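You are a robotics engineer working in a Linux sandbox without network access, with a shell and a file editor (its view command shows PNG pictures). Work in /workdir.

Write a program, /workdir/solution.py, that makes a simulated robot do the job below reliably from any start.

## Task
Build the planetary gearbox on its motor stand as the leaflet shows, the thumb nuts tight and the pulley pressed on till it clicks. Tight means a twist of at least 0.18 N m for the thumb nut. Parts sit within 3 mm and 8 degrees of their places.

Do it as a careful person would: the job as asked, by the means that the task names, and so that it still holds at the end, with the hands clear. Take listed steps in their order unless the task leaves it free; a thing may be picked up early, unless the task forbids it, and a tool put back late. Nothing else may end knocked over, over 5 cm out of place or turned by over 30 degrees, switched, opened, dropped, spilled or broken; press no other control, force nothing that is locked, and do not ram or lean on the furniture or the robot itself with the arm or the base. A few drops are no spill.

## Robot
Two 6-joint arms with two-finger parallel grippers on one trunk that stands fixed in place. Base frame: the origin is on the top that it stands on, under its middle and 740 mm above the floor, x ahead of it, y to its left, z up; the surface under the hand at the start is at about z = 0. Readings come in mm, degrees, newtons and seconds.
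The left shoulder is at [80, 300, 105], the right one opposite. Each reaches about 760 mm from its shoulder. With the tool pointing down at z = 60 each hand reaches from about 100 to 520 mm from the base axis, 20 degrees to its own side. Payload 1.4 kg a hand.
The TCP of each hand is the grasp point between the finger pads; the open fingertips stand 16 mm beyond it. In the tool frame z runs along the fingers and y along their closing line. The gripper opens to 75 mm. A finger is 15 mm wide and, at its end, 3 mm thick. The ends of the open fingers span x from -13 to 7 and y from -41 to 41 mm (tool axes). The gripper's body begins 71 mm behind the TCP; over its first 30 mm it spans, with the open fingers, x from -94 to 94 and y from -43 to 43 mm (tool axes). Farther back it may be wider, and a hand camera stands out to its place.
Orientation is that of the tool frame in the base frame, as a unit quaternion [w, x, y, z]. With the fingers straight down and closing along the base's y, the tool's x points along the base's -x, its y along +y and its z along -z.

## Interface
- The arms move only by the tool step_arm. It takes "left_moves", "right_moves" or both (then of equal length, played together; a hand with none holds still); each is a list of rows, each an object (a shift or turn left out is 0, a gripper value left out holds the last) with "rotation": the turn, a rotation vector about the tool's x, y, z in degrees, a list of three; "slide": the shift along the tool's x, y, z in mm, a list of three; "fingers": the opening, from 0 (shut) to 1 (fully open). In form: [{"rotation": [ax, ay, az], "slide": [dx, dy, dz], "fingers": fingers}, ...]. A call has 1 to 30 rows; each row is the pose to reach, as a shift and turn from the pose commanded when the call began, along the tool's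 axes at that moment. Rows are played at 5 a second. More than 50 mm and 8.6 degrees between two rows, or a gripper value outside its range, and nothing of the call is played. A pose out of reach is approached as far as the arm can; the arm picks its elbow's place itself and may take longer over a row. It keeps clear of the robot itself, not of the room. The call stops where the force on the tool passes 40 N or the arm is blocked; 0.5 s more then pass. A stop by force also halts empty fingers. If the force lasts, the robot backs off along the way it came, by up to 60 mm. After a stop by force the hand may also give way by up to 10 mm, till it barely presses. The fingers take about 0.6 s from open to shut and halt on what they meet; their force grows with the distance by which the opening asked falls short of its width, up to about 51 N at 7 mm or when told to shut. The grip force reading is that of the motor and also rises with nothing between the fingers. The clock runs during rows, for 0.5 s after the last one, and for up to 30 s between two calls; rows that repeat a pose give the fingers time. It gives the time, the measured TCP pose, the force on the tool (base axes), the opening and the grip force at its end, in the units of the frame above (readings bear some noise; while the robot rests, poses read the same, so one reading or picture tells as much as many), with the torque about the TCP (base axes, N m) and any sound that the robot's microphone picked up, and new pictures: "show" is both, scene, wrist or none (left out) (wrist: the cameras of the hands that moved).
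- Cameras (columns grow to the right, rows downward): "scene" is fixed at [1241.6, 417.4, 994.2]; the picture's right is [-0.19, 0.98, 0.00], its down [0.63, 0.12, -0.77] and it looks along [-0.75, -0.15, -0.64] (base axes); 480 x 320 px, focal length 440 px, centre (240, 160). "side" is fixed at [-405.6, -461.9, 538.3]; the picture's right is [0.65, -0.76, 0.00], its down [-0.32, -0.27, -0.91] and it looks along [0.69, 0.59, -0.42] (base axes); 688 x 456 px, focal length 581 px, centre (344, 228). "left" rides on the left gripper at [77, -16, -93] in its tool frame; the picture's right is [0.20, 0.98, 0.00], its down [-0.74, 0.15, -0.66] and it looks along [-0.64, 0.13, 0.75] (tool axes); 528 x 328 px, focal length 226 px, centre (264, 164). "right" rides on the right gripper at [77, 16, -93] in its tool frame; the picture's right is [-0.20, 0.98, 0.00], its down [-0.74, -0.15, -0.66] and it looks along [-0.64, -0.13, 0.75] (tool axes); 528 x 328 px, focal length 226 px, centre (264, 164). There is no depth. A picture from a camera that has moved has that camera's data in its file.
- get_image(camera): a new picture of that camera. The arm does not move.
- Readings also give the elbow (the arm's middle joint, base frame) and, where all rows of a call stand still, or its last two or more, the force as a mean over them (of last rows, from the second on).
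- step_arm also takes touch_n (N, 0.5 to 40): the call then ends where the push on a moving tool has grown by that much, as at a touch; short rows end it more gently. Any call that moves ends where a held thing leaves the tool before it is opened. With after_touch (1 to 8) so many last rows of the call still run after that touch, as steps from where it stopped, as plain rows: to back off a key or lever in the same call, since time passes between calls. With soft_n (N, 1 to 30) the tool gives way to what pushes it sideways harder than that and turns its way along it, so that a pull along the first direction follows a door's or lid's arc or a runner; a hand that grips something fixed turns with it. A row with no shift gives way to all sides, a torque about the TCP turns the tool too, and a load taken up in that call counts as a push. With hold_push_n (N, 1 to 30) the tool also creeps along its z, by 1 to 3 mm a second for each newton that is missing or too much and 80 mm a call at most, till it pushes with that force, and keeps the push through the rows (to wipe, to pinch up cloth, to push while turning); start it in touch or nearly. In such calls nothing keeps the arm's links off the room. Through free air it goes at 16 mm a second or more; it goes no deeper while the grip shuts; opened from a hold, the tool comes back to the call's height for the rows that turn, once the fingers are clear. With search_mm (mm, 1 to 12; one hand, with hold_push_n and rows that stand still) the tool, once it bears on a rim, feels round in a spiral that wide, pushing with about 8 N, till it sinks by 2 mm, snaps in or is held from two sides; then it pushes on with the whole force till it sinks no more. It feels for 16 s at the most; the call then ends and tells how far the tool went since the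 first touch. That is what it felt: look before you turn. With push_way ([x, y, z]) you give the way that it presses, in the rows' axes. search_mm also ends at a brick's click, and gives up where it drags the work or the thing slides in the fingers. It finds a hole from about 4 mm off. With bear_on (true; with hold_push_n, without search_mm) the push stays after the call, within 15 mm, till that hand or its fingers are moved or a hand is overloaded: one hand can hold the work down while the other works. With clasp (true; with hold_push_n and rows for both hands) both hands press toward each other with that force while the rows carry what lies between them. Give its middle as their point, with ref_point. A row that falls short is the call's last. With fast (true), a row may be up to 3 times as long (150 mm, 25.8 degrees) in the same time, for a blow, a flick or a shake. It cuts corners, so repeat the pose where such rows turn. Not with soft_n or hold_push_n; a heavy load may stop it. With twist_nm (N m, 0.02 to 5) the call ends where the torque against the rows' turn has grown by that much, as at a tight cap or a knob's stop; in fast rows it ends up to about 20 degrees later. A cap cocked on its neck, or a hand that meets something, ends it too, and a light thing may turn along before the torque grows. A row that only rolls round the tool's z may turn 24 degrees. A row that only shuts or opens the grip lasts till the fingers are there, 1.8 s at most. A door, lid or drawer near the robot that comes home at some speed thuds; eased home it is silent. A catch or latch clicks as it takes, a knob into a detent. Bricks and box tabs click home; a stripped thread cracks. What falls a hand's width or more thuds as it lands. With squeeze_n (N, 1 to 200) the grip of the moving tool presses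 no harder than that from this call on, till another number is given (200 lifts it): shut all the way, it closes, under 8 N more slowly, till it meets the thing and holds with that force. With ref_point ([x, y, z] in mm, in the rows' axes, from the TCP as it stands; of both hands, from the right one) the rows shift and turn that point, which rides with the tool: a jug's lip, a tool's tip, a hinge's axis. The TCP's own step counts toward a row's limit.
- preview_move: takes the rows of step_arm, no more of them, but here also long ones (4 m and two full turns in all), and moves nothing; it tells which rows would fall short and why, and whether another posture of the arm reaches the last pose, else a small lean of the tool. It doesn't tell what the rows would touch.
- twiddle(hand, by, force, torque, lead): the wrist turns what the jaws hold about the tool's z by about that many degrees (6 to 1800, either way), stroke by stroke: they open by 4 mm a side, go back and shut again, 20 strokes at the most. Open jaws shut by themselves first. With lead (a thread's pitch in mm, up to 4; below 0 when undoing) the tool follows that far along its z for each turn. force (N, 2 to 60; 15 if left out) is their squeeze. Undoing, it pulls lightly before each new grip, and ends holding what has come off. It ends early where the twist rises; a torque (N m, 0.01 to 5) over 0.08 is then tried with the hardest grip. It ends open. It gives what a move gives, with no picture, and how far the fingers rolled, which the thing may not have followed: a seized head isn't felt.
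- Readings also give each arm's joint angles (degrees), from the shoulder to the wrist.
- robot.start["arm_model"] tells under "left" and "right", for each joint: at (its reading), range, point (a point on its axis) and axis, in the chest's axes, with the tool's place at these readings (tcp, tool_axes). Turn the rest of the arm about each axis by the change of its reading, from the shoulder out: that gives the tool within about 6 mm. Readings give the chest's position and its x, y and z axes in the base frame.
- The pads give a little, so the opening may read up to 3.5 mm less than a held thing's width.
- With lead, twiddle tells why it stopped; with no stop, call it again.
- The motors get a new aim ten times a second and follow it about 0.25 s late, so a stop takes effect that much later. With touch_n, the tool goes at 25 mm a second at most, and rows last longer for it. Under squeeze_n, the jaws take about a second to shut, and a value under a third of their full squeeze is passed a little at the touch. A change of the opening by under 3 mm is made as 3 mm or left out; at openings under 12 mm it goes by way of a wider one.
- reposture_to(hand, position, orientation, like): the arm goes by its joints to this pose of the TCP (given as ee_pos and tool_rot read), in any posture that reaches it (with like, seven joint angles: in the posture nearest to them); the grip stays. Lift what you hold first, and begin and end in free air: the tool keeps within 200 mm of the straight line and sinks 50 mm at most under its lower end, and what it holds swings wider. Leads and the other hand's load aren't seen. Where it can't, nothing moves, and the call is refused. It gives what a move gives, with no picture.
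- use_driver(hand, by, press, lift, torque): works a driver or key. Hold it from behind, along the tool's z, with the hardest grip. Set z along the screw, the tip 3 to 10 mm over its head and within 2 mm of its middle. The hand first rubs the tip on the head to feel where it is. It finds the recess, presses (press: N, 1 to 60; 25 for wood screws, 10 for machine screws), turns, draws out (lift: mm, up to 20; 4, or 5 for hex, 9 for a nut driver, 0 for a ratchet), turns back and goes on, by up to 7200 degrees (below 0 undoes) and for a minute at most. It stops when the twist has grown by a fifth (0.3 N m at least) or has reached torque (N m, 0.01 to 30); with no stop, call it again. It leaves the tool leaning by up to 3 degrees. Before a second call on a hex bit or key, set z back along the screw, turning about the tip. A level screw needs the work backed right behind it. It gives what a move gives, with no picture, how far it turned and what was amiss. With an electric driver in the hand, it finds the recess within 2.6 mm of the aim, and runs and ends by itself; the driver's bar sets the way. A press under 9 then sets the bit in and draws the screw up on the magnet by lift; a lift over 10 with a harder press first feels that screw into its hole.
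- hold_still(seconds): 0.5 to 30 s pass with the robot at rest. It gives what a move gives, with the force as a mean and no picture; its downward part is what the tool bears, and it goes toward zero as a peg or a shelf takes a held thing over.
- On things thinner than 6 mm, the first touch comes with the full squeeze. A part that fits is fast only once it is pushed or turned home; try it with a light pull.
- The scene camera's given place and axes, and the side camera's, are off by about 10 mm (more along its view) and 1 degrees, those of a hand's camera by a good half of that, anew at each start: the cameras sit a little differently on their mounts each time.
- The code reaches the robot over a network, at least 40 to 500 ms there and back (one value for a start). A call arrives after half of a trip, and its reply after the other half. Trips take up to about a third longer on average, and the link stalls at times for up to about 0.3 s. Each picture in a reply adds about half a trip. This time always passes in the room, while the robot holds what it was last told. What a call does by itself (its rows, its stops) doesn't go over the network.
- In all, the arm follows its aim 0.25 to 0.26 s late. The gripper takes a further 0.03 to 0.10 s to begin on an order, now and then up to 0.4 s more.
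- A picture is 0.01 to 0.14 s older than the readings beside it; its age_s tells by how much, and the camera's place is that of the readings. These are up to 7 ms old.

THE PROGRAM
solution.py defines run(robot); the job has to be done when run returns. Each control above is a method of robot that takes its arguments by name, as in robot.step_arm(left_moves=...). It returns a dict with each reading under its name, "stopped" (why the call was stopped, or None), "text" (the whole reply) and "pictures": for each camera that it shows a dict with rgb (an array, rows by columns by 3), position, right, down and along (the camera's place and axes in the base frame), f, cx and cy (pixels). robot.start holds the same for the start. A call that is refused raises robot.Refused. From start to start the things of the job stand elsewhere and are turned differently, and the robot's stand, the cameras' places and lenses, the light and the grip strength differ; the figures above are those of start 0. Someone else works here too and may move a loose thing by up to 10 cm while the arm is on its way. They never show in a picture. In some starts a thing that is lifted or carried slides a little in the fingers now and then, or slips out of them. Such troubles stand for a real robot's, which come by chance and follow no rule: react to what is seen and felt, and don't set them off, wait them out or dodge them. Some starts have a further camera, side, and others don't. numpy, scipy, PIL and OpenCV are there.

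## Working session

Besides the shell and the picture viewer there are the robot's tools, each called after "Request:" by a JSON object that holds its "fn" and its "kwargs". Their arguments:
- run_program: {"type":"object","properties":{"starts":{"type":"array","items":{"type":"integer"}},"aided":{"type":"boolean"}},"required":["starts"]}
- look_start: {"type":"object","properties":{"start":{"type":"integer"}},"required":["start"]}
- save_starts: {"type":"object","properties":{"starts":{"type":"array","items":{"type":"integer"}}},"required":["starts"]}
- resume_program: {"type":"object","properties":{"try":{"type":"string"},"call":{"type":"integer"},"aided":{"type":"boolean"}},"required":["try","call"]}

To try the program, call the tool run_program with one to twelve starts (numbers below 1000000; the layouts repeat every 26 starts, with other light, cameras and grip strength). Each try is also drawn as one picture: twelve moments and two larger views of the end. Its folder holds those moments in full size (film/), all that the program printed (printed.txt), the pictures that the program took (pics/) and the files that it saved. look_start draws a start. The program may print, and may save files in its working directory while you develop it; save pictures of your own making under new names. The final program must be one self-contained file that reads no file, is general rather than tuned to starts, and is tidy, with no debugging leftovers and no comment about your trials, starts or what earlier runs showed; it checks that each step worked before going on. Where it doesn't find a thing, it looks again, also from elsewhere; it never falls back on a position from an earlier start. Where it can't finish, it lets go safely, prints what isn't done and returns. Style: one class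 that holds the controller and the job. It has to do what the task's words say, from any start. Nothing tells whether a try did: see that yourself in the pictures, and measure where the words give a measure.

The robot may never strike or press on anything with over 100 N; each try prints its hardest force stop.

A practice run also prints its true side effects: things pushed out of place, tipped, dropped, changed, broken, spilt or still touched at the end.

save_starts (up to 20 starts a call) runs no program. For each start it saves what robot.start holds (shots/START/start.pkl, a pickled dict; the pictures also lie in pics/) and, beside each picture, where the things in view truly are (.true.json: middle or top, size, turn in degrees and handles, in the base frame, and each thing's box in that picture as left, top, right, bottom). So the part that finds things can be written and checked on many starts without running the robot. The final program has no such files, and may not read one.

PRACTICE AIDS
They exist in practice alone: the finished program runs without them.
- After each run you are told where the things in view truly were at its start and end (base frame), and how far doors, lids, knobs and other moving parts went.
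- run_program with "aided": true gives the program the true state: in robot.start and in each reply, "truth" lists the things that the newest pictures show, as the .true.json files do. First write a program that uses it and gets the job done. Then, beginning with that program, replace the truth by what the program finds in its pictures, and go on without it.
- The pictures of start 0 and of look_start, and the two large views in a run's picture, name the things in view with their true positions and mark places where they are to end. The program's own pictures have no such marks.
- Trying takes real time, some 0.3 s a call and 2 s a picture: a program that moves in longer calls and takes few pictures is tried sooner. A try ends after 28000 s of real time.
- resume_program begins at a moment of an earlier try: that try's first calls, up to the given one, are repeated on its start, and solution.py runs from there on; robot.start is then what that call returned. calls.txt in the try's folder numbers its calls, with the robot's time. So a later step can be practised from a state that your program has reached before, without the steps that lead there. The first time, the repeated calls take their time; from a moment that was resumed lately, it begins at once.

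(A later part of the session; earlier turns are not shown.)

```bash
cd /workdir; wc src/*.py; cat src/i_hand.py
```

```text
    94    329   2499 src/a_head.py
   216   1464  11898 src/b_shapes.py
   145   1252   8110 src/c_hand.py
   179   1226   9445 src/d_vision.py
   151    871   7575 src/e_filter.py
   289   1892  16504 src/f_see.py
   279   2026  16505 src/g_move.py
    70    452   3841 src/h_find.py
   374   2303  20278 src/i_hand.py
   128    822   7327 src/j_nut.py
   112    552   5291 src/k_run.py
     3      3     38 src/z_tail.py
  2040  13192 109311 total

    # -- taking a part

    def weigh_seat(self, seat):
        """Notes for each arm and grip how much more awkward than the best it is to seat the part held so or alike."""
        costs = {}
        for arm, hold in itertools.product(self.arms, self.holds[seat.kind]):
            goals = self.where(seat.parent) @ seat.T @ hold.T
            least = np.full(len(goals), np.inf)
            np.minimum.at(least, hold.alike, self.rate(arm, goals, seat.lifts, hold.width + 3)[0])
            costs[arm.side, hold.width] = least[hold.alike] + (hold.tilt / 12) ** 2 + hold.cost
        best = min(costs, key=lambda key: costs[key].min())
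        if not np.isfinite(costs[best].min()):
            raise RuntimeError('the seat of the %s is out of reach' % seat.kind)
        seat.costs = {key: cost - costs[best].min() for key, cost in costs.items()}
        seat.builder = self.arms[best[0] == 'right']

    def plan_grip(self, part, seat, arms, at=None):
        """The best arm and grip for a part; direct tells whether it can be seated without being set down."""
        plans = []
        for arm, hold in itertools.product(arms, self.holds[part.kind]):
            goals = (self.where(part) if at is None else at) @ hold.T
            costs, qs = self.rate(arm, goals, (0, hold.depth + 20), hold.opening, part, seat.least)
            onward = seat.costs[arm.side, hold.width]
            costs += np.minimum(onward, seat.detour) + hold.cost + (hold.tilt / 30) ** 2
            costs += np.abs(qs - arm.q).max(1) / 100
            for failed in seat.failed_grips:
                costs += 6 * np.exp(-length(gap(failed, goals) / (30, 30, 10, 0.5, 0.5, 0.5)) ** 2)
            i = costs.argmin()
            plans.append(Record(cost=costs[i], arm=arm, part=part, hold=hold, T=hold.T[i], q=qs[i],
                                direct=onward[i] <= seat.detour))
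        return min(plans, key=lambda plan: plan.cost)

    def confirm(self, arm, part, seat):
        """Measures the part that the hand is about to take; one that is gone is looked for round its last place."""
        spot = self.where(part)[:3, 3]
        if part not in self.look(arm):
            seat.near = spot
            if part in self.loose() and part.misses:
                self.forget(part)
            part.misses += 1
            raise RuntimeError('the %s is not where it was seen' % part.kind)

    def draw_nearer(self, part, seat):
        """Drags a part that lies too far off for any grip towards an arm, under the shut fingers, leant flat."""
        above, options = part.shape.height + 15, []
        for arm in self.arms:
            outward = place(yaw=np.degrees(np.arctan2(*gap(arm.foot, part.T)[1::-1])))
            for short, tilt, roll in itertools.product((0, 0.3, 0.6), (42, 48, 54, 60), (-90, 90)):
                reach = outward @ place(-short * part.shape.radius, 0, 4) @ leant(tilt) @ place(yaw=roll) @ place(*-TIP)
                cost, q = self.rate(arm, place(*part.T[:2, 3]) @ reach[None], (0, above), 0, part)
                options.append((cost[0] + 10 * short + tilt / 4, arm, reach, q[0]))
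        cost, arm, reach, q = min(options, key=lambda option: option[0])
        if not np.isfinite(cost):
            return self.look_elsewhere(1., part.T[:3, 3])
        for _ in range(2):
            self.go(arm, place(*part.T[:2, 3], above) @ reach, q, 0, calm=6, strict=False)
            self.confirm(arm, part, seat)
        start, spots = place(*part.T[:2, 3]) @ reach, self.free_spots(part)[0]
        shifts = spots - part.T[:3, 3]
        order = (length(shifts) + 3 * np.maximum(length(spots - arm.foot[:3, 3]) - HANDY, 0)).argsort()[:12]
        paths = self.joints(arm, place(*shifts[order].T[..., None] * np.linspace(0, 1, 25)) @ start, q)[0]
        best = np.argmax([min(self.room(arm, path, 0, part)[0].min(), 2) for path in paths])
        self.glide(arm, start, calm=2, strict=False)
        self.play(arm, paths[best] + 3 * self.pushing(arm, part.T[:3, 3])[0])
        self.play(arm, np.array([arm.q] * 2))
        seat.near = spots[order[best]]
        self.forget(part)
        self.raise_by(arm, above + 15)

    def approach(self, plan, seat):
        """Brings the open hand just over the part, looking on the way; gives the plan as it then stands."""
        arm, part = plan.arm, plan.part
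        for _ in range(4):
            if not np.isfinite(plan.cost):
                if min(length(gap(a.foot, self.where(part))[:2]) for a in self.arms) > HANDY:
                    self.draw_nearer(part, seat)
                else:
                    seat.least = max(seat.least - 1.5, -4)
                    self.look_elsewhere(1., self.where(part)[:3, 3])
                raise RuntimeError('the %s was out of reach' % part.kind)
            before = self.where(part)
            self.go(arm, place(z=plan.hold.depth + 20) @ before @ plan.T, plan.q, plan.hold.opening, calm=2, speed=5)
            self.confirm(arm, part, seat)
            moved = gap(before, self.where(part))
            goal = self.where(part) @ plan.T
            cost = self.rate(arm, goal[None], (0, plan.hold.depth), plan.hold.opening, part, seat.least)[0]
            if length(moved[:3]) < 8 and length(moved[3:]) < 0.1 and np.isfinite(cost):
                break
            plan = self.plan_grip(part, seat, [arm])
        else:
            raise RuntimeError('the %s does not keep its place' % part.kind)
        for calm in 8, 12, 16, 20:
            self.go(arm, place(z=plan.hold.depth + 5) @ self.where(part) @ plan.T, plan.q, plan.hold.opening, calm=calm)
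            self.confirm(arm, part, seat)
            miss = gap(place(z=plan.hold.depth + 5) @ self.where(part) @ plan.T, self.where(arm))
            if calm > 8: self.trace('settle', miss)
            if length(miss[:3] * (1, 1, 0.6)) < 2 + calm / 8 and length(miss[3:]) < 0.05:
                return plan
        raise RuntimeError('the hand does not settle over the %s' % part.kind)

    def shut_on(self, plan):
        """Goes down round the part and shuts the fingers on it."""
        arm, part = plan.arm, plan.part
        goal = self.where(part) @ plan.T
        for allowed in 1.5, 2, 2.5:
            self.glide(arm, goal, calm=10)
            if allowed > 1.5: self.trace('down', gap(goal, self.where(arm)))
            if self.where(arm)[2, 3] - goal[2, 3] < allowed:
                break
        else:
            raise RuntimeError('the fingers did not get down round the %s' % part.kind)
        self.fingers(arm, 0, squeeze_n=FULL_SQUEEZE)
        if not -4.5 < arm.width - plan.hold.width < 2:
            raise RuntimeError('the fingers did not take the %s as planned' % part.kind)

    def grasp(self, plan):
        """Grips the part, measures how it lies in the fingers and lifts it."""
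        arm, part = plan.arm, plan.part
        self.shut_on(plan)
        self.loosen(part, 1, 1, 0.1, 0.3, 0.3, 3)
        self.anchor(part, arm)
        arm.load, arm.grip_width = part, arm.width
        self.look(arm)
        slides = adjoint(inv(part.T) @ place(*PINCH))
        part.slack = slides @ np.diag(spread(2, 0.3, 2, 1, 4, 1)) @ slides.T
        self.raise_by(arm, plan.hold.depth + 18, speed=5)

    @staticmethod
    def slipped(arm):
        return arm.load and arm.width < arm.grip_width - 5

    def watch(self, arm):
        """Measures the held part and what lies beyond it."""
        if self.slipped(arm):
            raise RuntimeError('the %s slipped out of the fingers' % arm.load.kind)
        return self.look(arm)

    def let_go(self, arm, parent):
        """Eases off, opens the fingers and draws them up clear of the part."""
        part = arm.load
        depth = part.shape.height - (inv(part.T) @ place(*TIP))[2, 3]
        self.play(arm, np.array([arm.q] * 2))
        opening = next((arm.width + more for more in (14, 11, 8)
                        if self.room(arm, arm.q[None], arm.width + more, part)[0] > 1.5), arm.width + 5.5)
        self.anchor(part, parent)
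        arm.load, part.slack = None, IN_SEAT if parent else ON_MAT
        self.fingers(arm, opening)
        self.raise_by(arm, depth + 14, speed=3)

    def free_spots(self, part):
        """Places on the mat with room round them for the part and the fingers."""
        cells = GRID[::3, ::3].reshape(-1, 3)
        room = -self.off_mat[cell_of(cells)] - part.shape.radius
        for other in self.loose():
            room = np.minimum(room, length(cells - other.T[:3, 3]) - other.shape.radius - part.shape.radius)
        for spot, radius in [(arm.foot[:3, 3], 130) for arm in self.arms] + [(np.zeros(3), 80)]:
            room = np.minimum(room, length(cells - spot) - radius - part.shape.radius)
        usable = (room > 12) & self.mat[cell_of(cells)] & (self.sharpness[cell_of(cells)] > 0.4)
        return cells[usable], room[usable]

    def set_aside(self, arm, seat):
        """Puts the held part down where it can be taken anew with a better grip, or by the other arm."""
        part, builder = arm.load, seat.builder
        spots, room = self.free_spots(part)
        costs = sum(((length(spots - a.foot[:3, 3]) - 280) / 100) ** 2 for a in (arm, builder, builder))
        costs += (np.maximum(45 - room, 0) / 10) ** 2
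        options = []
        for i in costs.argsort()[:60]:
            places = place(*spots[i], np.arange(0, 360, 15))
            rates, qs = self.rate(arm, places @ inv(part.T), (0, 30), arm.width + 10, part)
            if np.isfinite(rates.min()):
                at = places[rates.argmin()]
                again = self.plan_grip(part, seat, [builder], at)
                options.append((rates.min() + again.cost + 5 * (not again.direct), at, qs[rates.argmin()]))
            if len(options) > 5:
                break
        if not options:
            raise RuntimeError('there is no room to put the %s down' % part.kind)
        _, at, q = min(options, key=lambda option: option[0])
        self.go(arm, place(z=30) @ at @ inv(part.T), q, calm=6)
        self.watch(arm)
        self.glide(arm, place(z=-2) @ at @ inv(part.T), calm=8, mend=0)
        self.let_go(arm, None)
        self.lay_flat(part)
        self.look(arm)

    def lay_flat(self, part):
        part.T = place(*part.T[:2, 3], yaw=yaw_of(part.T))
        self.reset(part, spread(8, 8, 0.05, 0.05, 0.05, 4))

    def fetch(self, seat):
        """Takes a part for the seat into a hand that can seat it; gives that arm."""
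        self.weigh_seat(seat)
        while True:
            if seat.part not in self.parts:
                self.look_for(seat.kind, lambda: len(self.loose(seat.kind)) > seat.spares, seat.near)
            parts = [seat.part] if seat.part in self.parts else self.loose(seat.kind)
            plan = min((self.plan_grip(part, seat, self.arms) for part in parts), key=lambda p: p.cost)
            seat.failed_grips.append(self.where(plan.part) @ plan.T)
            plan = self.approach(plan, seat)
            self.grasp(plan)
            seat.failed_grips.pop()
            seat.part = plan.part
            if plan.direct:
                return plan.arm
            self.set_aside(plan.arm, seat)
            seat.detour *= 2
            if seat.detour > 200:
                raise RuntimeError('no grip lets the %s be seated' % seat.kind)

    # -- seating a part

    def misfit(self, part, seat):
        """How far a part is from its seat, in the seat's axes."""
        return gap(self.where(seat.parent) @ seat.T, self.where(part))

    def over(self, arm, seat, lift):
        """The tool pose that holds the part so high over its seat."""
        return self.where(seat.parent) @ seat.T @ place(z=lift) @ inv(arm.load.T)

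    def bring(self, arm, seat):
        """Carries the held part over its seat, turned in the handiest of the ways that fit."""
        part = arm.load
        turned = seat.T @ place(yaw=np.arange(0, 360, part.shape.period or 15))
        costs, qs = self.rate(arm, self.where(seat.parent) @ turned @ inv(part.T), seat.lifts,
                              arm.width + 3, part, least=-3)
        best = (costs + np.abs(qs - arm.q).max(1) / 200).argmin()
        if not np.isfinite(costs[best]):
            raise RuntimeError('the %s cannot be seated as it is held' % part.kind)
        seat.T = turned[best]
        self.go(arm, self.over(arm, seat, seat.entry + HOVER), qs[best], calm=3)
        if not any(seen in self.built for seen in self.watch(arm)):
            self.stand.misses = 1
            self.look_for('motor stand', lambda: not self.stand.misses, self.stand.T[:3, 3])
            raise RuntimeError('the motor stand was not where it had been seen')

    def line_up(self, arm, seat):
        for attempt in range(5):
            self.glide(arm, self.over(arm, seat, seat.entry + 3), calm=14)
            seen, miss = self.watch(arm), self.misfit(arm.load, seat)
            self.trace('line up', miss)
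            if miss[2] > seat.entry + 13:
                raise RuntimeError('something is in the way of the %s' % seat.kind)
            if arm.load in seen and length(miss[:2]) < 0.5 + 0.25 * attempt and length(miss[3:]) < 0.015 + 0.005 * attempt:
                return
        if length(miss[:2]) > 3.5:
            raise RuntimeError('the %s cannot be lined up' % seat.kind)

    def wriggle(self, arm, seat, centre, radius, twist):
        """Lets the part bear lightly on what it caught on while it spirals out and turns to and fro."""
        phase = np.linspace(0, 1, 30)
        fade = np.minimum(1, 5 * (1 - phase))
        x, y = (centre + polar(radius * np.minimum(0.2 + phase, fade), 1190 * phase + self.random.uniform(0, 360))).T
        turns = twist * np.minimum(4 * phase, fade) * np.sin(4 * np.pi * phase)
        height = self.misfit(arm.load, seat)[2] - 0.5
        path = self.joints(arm, self.where(seat.parent) @ seat.T @ place(x, y, height, turns) @ inv(arm.load.T), arm.q)[0]
        push, give = self.pushing(arm, self.where(arm.load)[:3, 3])
        path += np.outer(4 * np.minimum(1, 8 * phase), push / give)
        self.play(arm, path + np.outer(1.8 * fade * (-1) ** np.arange(30), self.jiggle(arm, arm.q)))

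    def work_loose(self, arm, seat, wanted):
        """Wriggles the caught part, ever wider and centred anew, till it drops; tells whether it did."""
        caught, centre = self.misfit(arm.load, seat)[2], np.zeros(2)
        for radius, twist in (2.2, 3), (2.2, 6), (3.2, 9):
            self.wriggle(arm, seat, centre, radius, twist * min(1, 20 / arm.load.shape.radius))
            miss = self.misfit(arm.load, seat)
            self.trace('wriggle', miss)
            if miss[2] < max(caught - 2.5, wanted):
                return True
            centre -= 0.6 * miss[:2]
        return False

    def sink(self, arm, seat):
        """Lowers the lined-up part in short stages, working it past what it catches on."""
        lowest = seat.release - 3
        self.loosen(self.stand, 0.3, 0.3, 0, 0, 0, 0.3)
        if seat.parent.kind == 'carrier':
            self.loosen(seat.parent, 0.3, 0.3, 0, 0, 0, 3)
        for _ in range(20):
            lift = max(min(self.misfit(arm.load, seat)[2] - 8, seat.entry - 5), lowest)
            wanted = max(lift + 3.5, seat.release + 1.8)
            self.glide(arm, self.over(arm, seat, lift), speed=1.5, calm=6)
            self.trace('sink %.1f' % lift, self.misfit(arm.load, seat))
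            caught = self.misfit(arm.load, seat)[2] > wanted
            if caught and not self.work_loose(arm, seat, wanted):
                return
            if lift == lowest and self.misfit(arm.load, seat)[2] < wanted:
                return

    def press(self, arm, goal):
        """Pushes ever harder straight down towards a tool pose, and eases off; tells whether something clicked."""
        self.heard, clicked = '', False
        q = self.joints(arm, goal, arm.q)[0]
        self.play(arm, np.linspace(self.aimed(arm), q, int(length(gap(arm.command, goal)[:3]) / 4) + 2)[1:])
        for forces in (5, 10, 15, 19), (23, 27), (31, 34), (37, 37), (40, 40):
            ran = self.play(arm, q + np.outer(forces, self.pushing(arm, (self.where(arm) @ place(*PINCH))[:3, 3])[0]))
            self.trace('press %s %s' % (self.reply[arm.side + '_ft_force'], arm.read[:3, 3].round(1)))
            clicked = 'click' in self.heard or 'snap' in self.heard
            if clicked or not ran or self.reply[arm.side + '_ft_force'][2] > 35:
                break
        self.play(arm, np.array([(self.aimed(arm) + arm.q) / 2, arm.q]))
        return clicked

    def set_gears(self, arm, seat):
        """Turns a carrier back to its place by the part just set on it, so that all gears mesh evenly."""
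        carrier, spins = seat.parent, seat.kind == 'planet'
        for _ in range(3):
            self.assume(carrier, arm.load, seat.T, 0.5, 0.5, 90, 90, 90, 90 if spins else 1)
            turned = wrap(yaw_of(self.where(carrier)) - yaw_of(self.stand.T) - CARRIER_TURN, carrier.shape.period)
            self.trace('carrier turned %.1f' % turned)
            if abs(turned) < (2 if spins else 3):
                return
            carrier.T = carrier.T @ place(yaw=-turned)
            if spins:
                seat.T = seat.T @ place(yaw=wrap(PLANET_TURN - yaw_of(seat.T), arm.load.shape.period))
            self.glide(arm, self.over(arm, seat, 0.3), speed=1.5, calm=10, mend=0)
            self.loosen(carrier, 0, 0, 0, 0, 0, 3)
            self.watch(arm)

    def insert(self, arm, seat):
        """Puts the held part into its seat and lets go of it."""
        part = arm.load
        self.bring(arm, seat)
        for _ in range(3):
            self.line_up(arm, seat)
            self.sink(arm, seat)
            if seat.kind == 'pulley' and self.misfit(part, seat)[2] < seat.release + SEATED:
                seat.clicked = self.press(arm, self.over(arm, seat, 0))
            self.watch(arm)
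            self.trace('seen', self.misfit(part, seat))
            if self.misfit(part, seat)[2] < seat.release + SEATED or seat.clicked:
                break
            if seat.kind == 'sun' and self.misfit(part, seat)[2] > seat.entry - 5:
                self.anchor(part, arm, 30)  # its hexagonal bore may lie a tooth farther round than it seemed
                self.raise_by(arm, 10)
                self.bring(arm, seat)
        else:
            raise RuntimeError('the %s does not go into its seat' % part.kind)
        seat.placed = True
        if seat.kind in ('planet', 'geared plate'):
            self.set_gears(arm, seat)
        self.let_go(arm, seat.parent)
        if seat.kind == 'bearing':
            part.T = seat.T @ place(z=12)
            self.reset(part, spread(0.4, 0.4, 5, 0.7, 0.7, 0.01))
        self.loosen(part, 0.3, 0.3, 0.7, 0.7, 0.7, 2)
        self.look(arm)
        self.trace('free', self.misfit(part, seat))

    def push_home(self, seat):
        """Presses a part on the output shaft down with a fingertip on either side of the shaft."""
        part, opening = seat.part, 22.
        self.anchor(part, seat.parent, yaw_of(seat.T) - yaw_of(part.T))
        grips = np.array([place(z=part.shape.height, yaw=turn) @ leant(tilt) @ place(-np.clip(tilt, -5, 5), 0, -TIP[2])
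                          for turn in range(0, 360, 15) for tilt in TILTS])
        options = []
        for arm in self.arms:
            costs, qs = self.rate(arm, self.where(part) @ grips, (2, 20), opening, part)
            costs += (tilt_of(grips @ DOWN) / 12) ** 2 + np.abs(qs - arm.q).max(1) / 100
            options.append((costs.min(), arm, grips[costs.argmin()], qs[costs.argmin()]))
        cost, arm, grip, q = min(options, key=lambda option: option[0])
        if not np.isfinite(cost):
            raise RuntimeError('the %s cannot be pressed home' % part.kind)
        for lift in 20, 4:
            self.go(arm, place(z=lift) @ self.where(part) @ grip, q, opening)
            self.look(arm)
        seat.clicked = self.press(arm, self.where(seat.parent) @ seat.T @ grip)
        height = gap(self.where(seat.parent) @ seat.T @ grip, self.where(arm))[2]
        self.raise_by(arm, 26)
        part.T = seat.T @ place(z=max(-height, 0))
        self.reset(part, spread(0.4, 0.4, 2, 0.7, 0.7, 0.01))
        self.look(arm)
        self.trace('pushed', self.misfit(part, seat))
```

```bash
cd /workdir; cat src/k_run.py src/j_nut.py; cat dev/phase.py
```

```text
    # -- the whole job

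    @staticmethod
    def make_seat(kind, parent, T, entry):
        """A part's place on another, with what the attempts at filling it have learnt."""
        release = RELEASE.get(kind, 0.)
        return Record(kind=kind, parent=parent, T=T, entry=entry, release=release,
                      lifts=(release * (kind != 'pulley'), entry + HOVER), detour=8., least=0.3,
                      failed_grips=[], spares=0, part=None, near=None, placed=False, clicked=False)

    def next_seat(self):
        kind, base, at, height, turn, entry = LEAFLET[len(self.built) - 1]
        parent = self.built[base]
        if kind in ('planet', 'carrier'):
            turn += wrap(yaw_of(self.stand.T) - yaw_of(self.where(parent)), self.shapes[kind].period)
        return self.make_seat(kind, parent, place(*at, height, turn), entry)

    def install(self, seat):
        """One attempt at a step of the leaflet, going on from where the last one ended."""
        if not seat.placed:
            self.insert(next((arm for arm in self.arms if arm.load), None) or self.fetch(seat), seat)
        if seat.kind == 'nut' and self.misfit(seat.part, seat)[2] < seat.release + SEATED + 1:
            self.screw(seat)
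        elif seat.kind == 'bearing' and self.misfit(seat.part, seat)[2] > 1.2:
            self.push_home(seat)
        elif seat.kind == 'pulley' and not seat.clicked:
            self.push_home(seat)
            if not seat.clicked:
                raise RuntimeError('the pulley has not clicked')
        miss = self.misfit(seat.part, seat)
        if length(miss[:2]) > 4 or not -4 < miss[2] < SEATED or length(miss[3:5]) > 0.08:
            seat.placed = seat.clicked or (seat.kind in RELEASE and length(miss[:2]) < 4 and miss[2] < seat.entry - 3)
            raise RuntimeError('the %s does not sit in its place' % seat.kind)
        self.assume(seat.parent, seat.part, seat.T, 0.2, 0.2, 0.6, 0.2, 0.2, 90)
        self.built.append(seat.part)

    def trace_fall(self, arm, seat):
        """Looks whether a part that slipped out fell onto its seat; else it will be looked for under the hand."""
        part, arm.load = arm.load, None
        seat.near = self.where(part)[:3, 3]
        over_seat = length(self.misfit(part, seat)[:2]) < 12
        part.T, part.parent, part.slack = seat.T @ place(z=seat.release), seat.parent, IN_SEAT
        self.fingers(arm, min(arm.grip_width + 8, FULL_OPENING))
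        self.get_clear(arm)
        for lift in (seat.release, seat.entry) * int(over_seat):
            part.T = seat.T @ place(z=lift)
            self.reset(part, spread(1, 1, 2.5, 2, 2, 4))
            if part in self.look(arm) and part.score > 0.42:
                seat.placed = self.misfit(part, seat)[2] < seat.release + SEATED
                return
        self.forget(part)
        seat.spares = len(self.loose(part.kind))

    def recover(self, seat, regrip):
        """Gets the hands clear of whatever they met and takes stock; regrip puts a held part down."""
        for arm in self.arms:
            if self.slipped(arm):
                self.trace_fall(arm, seat)
        arm = self.active
        if not arm.load:
            self.fingers(arm, min(arm.width + 12, FULL_OPENING))
        self.get_clear(arm)
        self.look(arm)
        for arm in self.arms:
            if arm.load and regrip:
                self.set_aside(arm, seat)

    def attempt(self, name, action):
        try:
            action()
            return True
        except self.troubles as trouble:
            print('%s: %s.' % (name, trouble))
            return False

    def persist(self, name, action, attempts):
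        """Does an action, recovering and trying anew while it fails; tells whether it was done."""
        for count in range(attempts):
            if self.attempt(name, action):
                return True
            self.attempt(name, lambda: self.recover(self.seat, regrip=count % 2 == 1))
        return False

    def next_step(self):
        """Does the leaflet's next step; tells whether it worked."""
        self.seat = self.next_seat()
        if self.seat.kind == 'sun':
            self.heading = yaw_of(self.stand.T)
        if self.seat.kind == 'bearing':
            self.persist('Squaring the stand', self.square_up, 2)
        return self.persist('Step %d (%s)' % (len(self.built), self.seat.kind), lambda: self.install(self.seat), 8)

    def withdraw(self):
        """Leaves both hands empty and reared up."""
        for arm in self.arms:
            if arm.load:
                self.set_aside(arm, self.seat)
        for arm in self.arms:
            self.travel(arm, np.r_[arm.q[0], REARED])

    def run(self):
        try:
            going = self.attempt('Setting out', self.wake) and self.persist('Finding the parts', self.survey, 3)
            while going and len(self.built) <= len(LEAFLET):
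                going = self.next_step()
        except LookupError as loss:
            print('Giving up: %s.' % loss)
        if not self.persist('Drawing back', self.withdraw, 3):
            print('Not done: the hands are not drawn back.')
        missing = [step[0] for step in LEAFLET[max(len(self.built) - 1, 0):]]
        print('Not done: %s.' % ', '.join(missing) if missing else 'The gearbox is built.')

    # -- screwing a nut down

    def plan_strokes(self, seat):
        """The arm and grip that give the longest clockwise stroke round a nut on its stud."""
        hold, axis, plans = self.holds['nut'][0], self.where(seat.parent) @ seat.T, []
        for arm, tilt in itertools.product(self.arms, np.unique(hold.tilt)):
            grips = place(z=1, yaw=-5. * np.arange(72)) @ hold.T[hold.tilt == tilt][0]
            costs, qs = self.rate(arm, axis @ grips, (0, seat.release), hold.opening, seat.part)
            blocked = np.nonzero(np.tile(np.isinf(costs), 2))[0]
            i = np.diff(blocked).argmax()
            free = np.arange(blocked[i] + 2, blocked[i + 1] - 1) % 72
            if len(free) > 12 and np.isfinite(self.rate(arm, axis @ grips[free[[len(free) // 2]]], (28,), hold.opening)[0]):
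                span = 5. * (len(free) - 1)
                plans.append(Record(arm=arm, seat=seat, grip=grips[free[0]], span=span, angle=span / 2, qs=qs[free],
                                    tilt=tilt, opening=hold.opening, drift=np.zeros((2, 3))))
        if not plans:
            raise RuntimeError('no hand has room to turn the nut')
        return max(plans, key=lambda plan: plan.span - 2 * abs(plan.tilt - 10) + 20 * (plan.arm is self.active))

    def round_nut(self, plan, angles):
        """The tool's poses at the nut, so many degrees into the stroke."""
        seat = plan.seat
        return self.where(seat.parent) @ seat.T @ place(z=seat.release, yaw=-angles) @ plan.grip

    def stroke(self, plan, end):
        """Joint angles for a quick turn round the nut that make up for friction and for what earlier ones missed by."""
        start, plan.angle = plan.angle, end
        count = int(abs(end - start) / 24) + 2
        angles = start + (end - start) * np.clip((np.arange(1, count + 1) - 0.5) / (count - 1), 0, 1)
        drift = np.c_[1 - angles / plan.span, angles / plan.span] @ plan.drift
        path = self.joints(plan.arm, place(*-drift.T) @ self.round_nut(plan, angles),
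                           plan.qs[np.round(angles / 5).astype(int)])[0]
        return path + FRICTION * np.tanh(np.gradient(path, axis=0) / 0.15)

    def check_stroke(self, plan):
        """Looks at the nut from between the open fingers and notes how far the hand has drifted off it."""
        arm, nut, share = plan.arm, plan.seat.part, plan.angle / plan.span
        self.look(arm)
        miss = ((self.where(arm) - self.round_nut(plan, plan.angle)) @ inv(plan.grip)[:, 3])[:3]
        self.trace('stroke %d %s' % (plan.angle, miss.round(1)))
        if nut.misses > 3 or length(miss[:2]) > 6:
            raise RuntimeError('the nut is not seen between the fingers')
        plan.drift += np.outer((1 - share, share), np.clip(0.6 * miss, -3, 3))

    def spin(self, plan, degrees, squeeze):
        """Turns the open hand back, then the nut on by one quick stroke with a light grip."""
        arm, seat = plan.arm, plan.seat
        self.play(arm, self.stroke(plan, 0), plan.opening, fast=True)
        self.check_stroke(plan)
        path = self.stroke(plan, min(degrees, plan.span))
        path = np.vstack([self.aimed(arm), path, path[-1], path[-1]])
        openings = [self.holds['nut'][0].width - 2.5] * (len(path) - 1) + [plan.opening]
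        ran = self.play(arm, path, openings, fast=True, squeeze_n=squeeze)
        seat.release = max(seat.release - PITCH * (plan.angle - 5) / 360, 0)
        seat.part.T = seat.T @ place(z=seat.release)
        self.reset(seat.part, spread(0.3, 0.3, 0.7, 0.3, 0.3, 0.01))
        self.loosen(self.stand, 0.7, 0.7, 0, 0, 0, 0.7)
        if not ran:
            raise RuntimeError('the stroke round the nut was stopped: %s' % self.reply['stopped'])
        self.check_stroke(plan)

    def run_down(self, plan):
        """Spins the nut down; the last strokes grip so gently that they slip rather than drag the stand round."""
        while plan.seat.release > 0.2:
            self.spin(plan, 360 * (plan.seat.release - 0.1) / PITCH, FULL_SQUEEZE)
        for _ in range(1 + (plan.span < 150)):
            self.spin(plan, 150, 9)

    def tighten(self, plan):
        """Grips hard, leans on the nut so that the stand stays put, and turns it in steps; gives the twist felt."""
        arm = plan.arm
        self.play(arm, self.stroke(plan, plan.span / 2 - 27), plan.opening, fast=True)
        self.glide(arm, self.round_nut(plan, plan.angle), speed=12, calm=8)
        self.fingers(arm, 0, squeeze_n=FULL_SQUEEZE)
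        axis, start = self.where(plan.seat.parent) @ plan.seat.T, self.where(arm)
        push = 16 * self.pushing(arm, axis[:3, 3])[0]
        path = self.joints(arm, axis @ place(yaw=-6. * np.arange(10)) @ inv(axis) @ start, arm.q)[0] + push
        frictions = np.abs(np.diff(path, axis=0)) / 6 @ (np.radians(FRICTION) * STIFFNESS / 1000)
        self.play(arm, np.array([arm.q + push / 2, path[0]]))
        twists = [0.]
        for q, friction in zip(path[1:], frictions):
            ran = self.play(arm, q[None])
            twists.append(self.reply[arm.side + '_moment'][2] - friction)
            if not ran or np.mean(twists[-2:]) > 1.35 * TIGHT or (len(twists) > 5 and max(twists) < TIGHT / 3):
                break
        self.trace('twists %s friction %s' % (np.round(twists, 2).tolist(), frictions.round(2)))
        self.play(arm, np.array([(self.aimed(arm) + arm.q) / 2, arm.q, arm.q]), [0, 0, plan.opening])
        plan.angle -= yaw_of(self.where(arm) @ inv(start))
        self.loosen(self.stand, 1, 1, 0, 0, 0, 3)
        self.look(arm)
        return np.convolve(twists, (0.5, 0.5)).max()

    def screw(self, seat):
        """Runs the nut down its stud and tightens it."""
        plan = self.plan_strokes(seat)
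        arm = plan.arm
        self.trace('strokes %s tilt %d span %d' % (arm.side, plan.tilt, plan.span))
        goal = self.round_nut(plan, plan.angle)
        self.go(arm, place(z=28 - seat.release) @ goal, plan.qs[len(plan.qs) // 2], plan.opening)
        self.look(arm)
        self.glide(arm, self.round_nut(plan, plan.angle))
        for _ in range(4):
            self.run_down(plan)
            if self.tighten(plan) > 1.1 * TIGHT:
                return self.raise_by(arm, 28)
        raise RuntimeError('the nut does not get tight')

    def square_up(self):
        """Turns the gearbox back by the cover's boss where the work on the nuts has dragged it round."""
        cover = self.built[14]
        seat = self.make_seat('cover', self.stand, cover.T, 5.)
        for _ in range(3):
            turned = wrap(yaw_of(self.stand.T) - self.heading, 120)
            if abs(turned) < 14:
                return
            self.weigh_seat(seat)
            plan = self.approach(self.plan_grip(cover, seat, self.arms), seat)
            arm, before = plan.arm, self.stand.T
            self.shut_on(plan)
            turns = place(yaw=-np.linspace(0, np.clip(turned, -20, 20), 12))
            start = self.where(arm)
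            self.play(arm, self.joints(arm, before @ turns @ inv(before) @ start, arm.q)[0])
            self.stand.T = before @ place(yaw=yaw_of(self.where(arm) @ inv(start)))
            self.loosen(self.stand, 2, 2, 0, 0, 0, 3)
            self.play(arm, np.array([arm.q] * 3), [0, 0, plan.hold.opening])
            self.raise_by(arm, 30)
            self.look(arm)
import sys,re,glob,numpy as np
def rows(d):
    L=open(d+'/printed.txt').read().split('\n'); out=[]
    for n,l in enumerate(L):
        m=re.match(r'== (\d\d) call',l)
        if m and 'TRUE' in L[n-1]:
            P=[(k,*map(float,v)) for k,*v in re.findall(r'(\w+)\((\S+) (\S+) (\S+) y(\S+) t(\S+)\)',L[n-1])]
            out.append((int(m[1]),P))
    return out
def show(d,steps=None):
    print(d)
    for k,P in rows(d):
        if steps and k not in steps: continue
        txt=[]
        for n,x,y,z,yaw,t in sorted(P,key=lambda p:(round(p[3]),np.arctan2(p[2]+5,-p[1]))):
            if z<50: continue
            if n=='plan':
                a=(np.degrees(np.arctan2(y,x))%120)-60; nom=np.radians(np.degrees(np.arctan2(y,x))-a)
                txt.append('p[%+.0f %+.0f d%.1f]'%(a,yaw%30-15,np.hypot(x-30*np.cos(nom),y-30*np.sin(nom))))
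            elif n=='carr': txt.append('C%d(%.1f %.1f %+.0f)'%(z,x,y,yaw%120-60))
            elif n in('gear','outp'): txt.append('%s(%.1f %.1f %+.0f)'%(n[0].upper(),x,y,yaw%120-60))
            elif n=='sun': txt.append('s%+.0f'%yaw)
            elif n=='ring': txt.append('R(%.1f %.1f %+.0f)'%(x,y,yaw))
        print('  %2d'%k,' '.join(txt))
if __name__=='__main__':
    for d in sys.argv[2:]: show(d,eval(sys.argv[1]))
```

```bash
cd /workdir; sed -n 55,105p runs/042_start77/printed.txt | cut -c1-420; echo; sed -n 58,98p runs/042_start81/printed.txt | cut -c1-420
```

```text
  TRUE stand [354.18  66.5 ] 91.0 carr(-0.0 -0.4 56.0 y-59 t0) sun(0.5 -0.8 61.0 y2 t0) plan(13.9 24.9 61.0 y-13 t0) plan(-29.5 -1.3 61.0 y-15 t0)
== 04 call 136 t=311 real 277 cpu 37
  grasp planet left at [468. 118.] cost 1.8 tilt 10 direct True q [ 24.  45.  62.  69.  85. -27.]
    width 32.7 inhand [-0.7   0.63 -0.87 -0.04  0.23 -0.12]
    #151 line up [-0.96 -0.42 21.37 -0.09 -0.04  0.03] true [-1.11 -1.24 21.7  -0.27]
    #153 line up [ 0.27 -0.19 21.9  -0.07 -0.05  0.23] true [ 0.83 -0.76 22.7  -0.27]
    #154 sink 13.7 [-0.14  0.82 13.66  0.1   0.12 -0.15] 
    #155 sink 5.7 [-0.62  0.72  5.74  0.16  0.03 -0.14] 
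    #156 sink -2.3 [ 0.23  0.03  0.13 -0.26  0.08  0.05] 
    #157 sink -3.0 [-0.19 -0.24  0.31 -0.46  0.2  -0.2 ] 
    #158 seen [ 0.12  0.23  0.17 -0.45  0.25  1.8 ] true [-0.37  0.39  0.7   1.73]
    #158 carrier turned -1.3  
    #162 free [-0.09  0.3   0.18 -0.22  0.45  1.89] true [-0.37  0.39  0.7   1.73]
  TRUE stand [354.18  66.5 ] 91.0 carr(0.7 -1.3 56.0 y59 t0) sun(0.5 -0.8 61.0 y-2 t0) plan(15.0 -27.1 61.0 y-15 t0) plan(15.9 24.9 61.0 y13 t0) plan(-29.5 -0.3 61.0 y-15 t0)
== 05 call 162 t=368 real 328 cpu 42
  grasp ring left at [451. 243.] cost 3.0 tilt 20 direct True q [ 2. 20. 99. 46. 93.  6.]
    width 8.7 inhand [ 0.93 -0.12  0.7  -0.12 -0.07  0.58]
    #176 line up [-1.78 -0.42 66.88  0.29  0.54 -0.11] true [-1.42  0.36 66.    0.  ]
    #178 line up [-0.95  0.66 66.9   0.05  0.37  0.06] true [-0.93  1.77 67.    1.  ]
    #180 line up [-0.07  0.36 70.39 -0.11 -0.2   0.04] true [ 0.43  1.38 70.    1.  ]
    #181 sink 61.0 [ 0.21 -0.13 61.03  0.22 -0.1   0.  ] 
    #182 sink 53.0 [ 0.52  0.74 54.16 -0.   -0.17  0.06] 
    #183 sink 46.2 [ 0.69  1.31 47.88  0.13 -0.25  0.09] 
    #184 sink 39.9 [ 1.05  0.65 41.18  0.13 -0.24  0.09] 
    #185 sink 33.2 [ 0.57 -0.24 33.8  -0.12 -0.08 -0.08] 
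    #186 sink 25.8 [ 0.78  0.33 27.13  0.05 -0.03  0.19] 
    #187 sink 19.1 [ 0.34  0.06 20.54  0.1  -0.13  0.09] 
    #188 sink 12.5 [ 1.15  0.12 17.62  0.   -0.53 -0.08] 
    #189 wriggle [ 0.66  0.36 17.22  0.13 -0.14 -0.05] 
    #190 wriggle [ 0.42  0.82 14.98  0.46  0.18 -0.31] 
    #191 sink 7.0 [ 0.61  0.78  8.15  0.18  0.12 -0.01] 
    #192 sink 0.2 [ 0.46  0.74  2.15  0.32 -0.33 -0.13] 
    #193 sink -3.0 [ 0.78  0.87  0.17  0.24 -0.21  0.11] 
    #194 seen [ 0.06  0.65  0.13  0.19 -0.17  0.09] true [-0.59  0.82  0.   -0.  ]
    #198 free [ 0.02  0.75 -0.12 -0.02 -0.09  0.09] true [-0.59  0.82  0.   -0.  ]
  TRUE stand [355.37  66.51] 92.0 carr(-0.6 1.1 56.0 y55 t0) sun(0.5 0.3 61.0 y-1 t0) plan(12.6 -27.1 61.0 y2 t0) plan(16.4 25.8 61.0 y-15 t0) ring(1.0 0.1 56.0 y0 t0) plan(-29.4 3.4 61.0 y-1 t0)
== 06 call 198 t=456 real 492 cpu 47
    #205 settle [-0.61 -0.99  0.5   0.03 -0.12 -0.18] 
  grasp geared plate left at [196. 577.] cost 1.3 tilt 10 direct True q [-60.  10. 111.  57.  82. -52.]
    width 32.7 inhand [-0.34  0.42  0.92  0.01 -0.07  0.18]
    #214 line up [-0.24  0.16  6.34  0.11  0.04  0.04] true [0.45 0.89 7.2  0.  ]
    #215 sink -1.7 [ 0.08 -0.12 -0.19 -0.16 -0.32 -0.06] 
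    #216 sink -3.0 [ 0.78 -0.34 -0.68 -0.16 -0.32  0.05] 
    #217 seen [ 0.12 -0.77 -0.53 -0.21 -0.25 -0.3 ] true [0.  0.  0.2 0. ]
    #217 carrier turned -4.6  
    #219 carrier turned -1.6  
    #223 free [-0.16 -0.18  0.19 -0.03 -0.18  0.53] true [0.11 0.07 0.2  1.  ]
  TRUE stand [355.37  66.51] 92.0 carr(-0.2 0.9 56.0 y58 t0) sun(0.5 0.3 61.0 y9 t0) plan(13.6 -26.1 61.0 y-4 t0) plan(15.4 26.8 61.0 y9 t0) ring(1.0 0.1 56.0 y0 t0) gear(-0.1 0.8 75.0 y59 t0) plan(-30.4 2.4 61.0 y-5 t0)
== 07 call 223 t=510 real 567 cpu 53
  grasp carrier left at [514. 449.] cost 4.7 tilt 20 direct True q [-16.  38.  73.  56.  99.  22.]
    width 60.4 inhand [ 0.75  0.03 -0.73 -0.04 -0.15  0.11]

    #153 sink 13.3 [ 0.23 -0.12 13.86 -0.18  0.04  0.06] 
    #154 sink 5.9 [-0.05  0.24  5.65 -0.11 -0.06 -0.16] 
    #155 sink -2.4 [-0.27 -1.17 -0.24 -0.38  0.17  0.2 ] 
    #156 sink -3.0 [ 0.3  -1.59 -0.15 -0.37  0.17  0.2 ] 
    #157 seen [ 0.03 -1.26 -0.32 -0.36  0.16 -0.68] true [-0.14 -1.27  0.7  -1.63]
    #157 carrier turned 3.1  
    #159 carrier turned 0.3  
    #163 free [-0.29 -0.01 -0.04  0.05 -0.22 -0.56] true [-0.98 -0.44  0.7  -1.  ]
  TRUE stand [ 210.27 -179.46] 142.0 carr(0.2 0.1 56.0 y-59 t0) sun(0.5 -0.2 61.0 y4 t0) plan(15.2 -25.5 61.0 y12 t0) plan(14.4 25.9 61.0 y14 t0) plan(-30.9 -0.6 61.0 y-15 t0)
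== 05 call 163 t=373 real 327 cpu 48
  grasp ring right at [ 317. -384.] cost 2.5 tilt 10 direct True q [-17.  13. 106.  61.  80. -80.]
    width 9.0 inhand [ 0.07 -0.27 -0.2  -0.02 -0.05 -0.1 ]
    #177 line up [ 0.81  0.84 68.75  0.21 -0.23  0.02] true [ 1.    0.78 68.    0.  ]
    #179 line up [-0.04 -0.25 67.56 -0.12 -0.15 -0.06] true [ 0.15 -0.35 67.    0.  ]
    #180 sink 59.6 [ 0.63  0.4  59.13  0.   -0.12 -0.05] 
    #181 sink 51.1 [ 0.03  0.28 50.71 -0.01 -0.11 -0.18] 
    #182 sink 42.7 [ 0.42  0.   42.09 -0.01 -0.11 -0.18] 
    #183 sink 34.1 [ 0.79  0.46 33.66 -0.34 -0.22 -0.06] 
    #184 sink 25.7 [-0.25  0.39 25.44  0.22 -0.06 -0.05] 
    #185 sink 17.4 [ 0.3   0.37 16.84 -0.24 -0.17 -0.29] 
    #186 sink 8.8 [ 0.04  0.61  8.41  0.11 -0.1  -0.05] 
    #187 sink 0.4 [ 0.06  0.2  -0.29 -0.01 -0.13 -0.05] 
    #188 sink -3.0 [ 0.18  0.04 -0.32  0.16  0.14  0.08] 
   look 68 BAD ['stand 0.52 c0.46 s0 e0.3 x1.2']
    #189 seen [-0.05  0.75 -0.02 -0.11  0.14 -0.33] true [ 0.01  0.75  0.   -1.  ]
    #193 free [ 0.11  0.75 -0.01 -0.06  0.17 -0.16] true [0.01 0.64 0.   0.  ]
  TRUE stand [ 210.27 -179.46] 142.0 carr(0.9 0.5 56.0 y55 t0) sun(-0.9 -0.0 61.0 y0 t0) plan(13.6 -26.7 61.0 y14 t0) plan(17.8 24.7 61.0 y-1 t0) ring(-0.6 -0.3 56.0 y0 t0) plan(-29.8 2.8 61.0 y1 t0)
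== 06 call 193 t=447 real 449 cpu 54
  grasp geared plate right at [ 634. -352.] cost 11.0 tilt 30 direct True q [-4. 58. 39. 55. 98. 16.]
    width 32.5 inhand [-0.99  0.17 -0.63 -0.18  0.01  0.08]
    #207 line up [-0.1  -0.43  7.44 -0.28 -0.08 -0.24] true [ 0.22 -0.97  7.2  -0.  ]
    #208 sink -0.6 [ 2.83 -1.66  4.32 -0.65 -1.07 -0.24] 
    #209 wriggle [-0.07 -0.02  0.84  0.21  0.31 -0.36] 
    #210 sink -3.0 [ 0.84 -0.12 -0.14 -0.12 -0.33  0.15] 
    #211 seen [ 0.49 -0.12  0.14 -0.05 -0.35  0.54] true [ 0.22 -0.97  0.2  -0.  ]
    #211 carrier turned -5.2  
   look 76 BAD ['planet 0.29 c1.00 s3 e0.4 x1.9', 'planet 0.26 c1.00 s3 e0.3 x1.7']
    #213 carrier turned -1.3  
   look 77 BAD ['planet 0.29 c0.98 s4 e0.4 x1.7', 'planet 0.19 c1.00 s0 e0.3 x1.5']
    #217 free [ 0.1   0.25  0.36  0.   -0.45  0.74] true [ 0.   -0.13  0.2   1.  ]
  TRUE stand [ 210.27 -179.46] 142.0 carr(0.5 0.3 56.0 y58 t0) sun(-0.1 0.6 61.0 y10 t0) plan(15.2 -25.5 61.0 y9 t0) plan(17.2 25.5 61.0 y-6 t0) ring(-0.6 -0.3 56.0 y0 t0) gear(0.4 0.2 75.0 y59 t0) plan(-29.1 2.0 61.0 y-4 t0)
```

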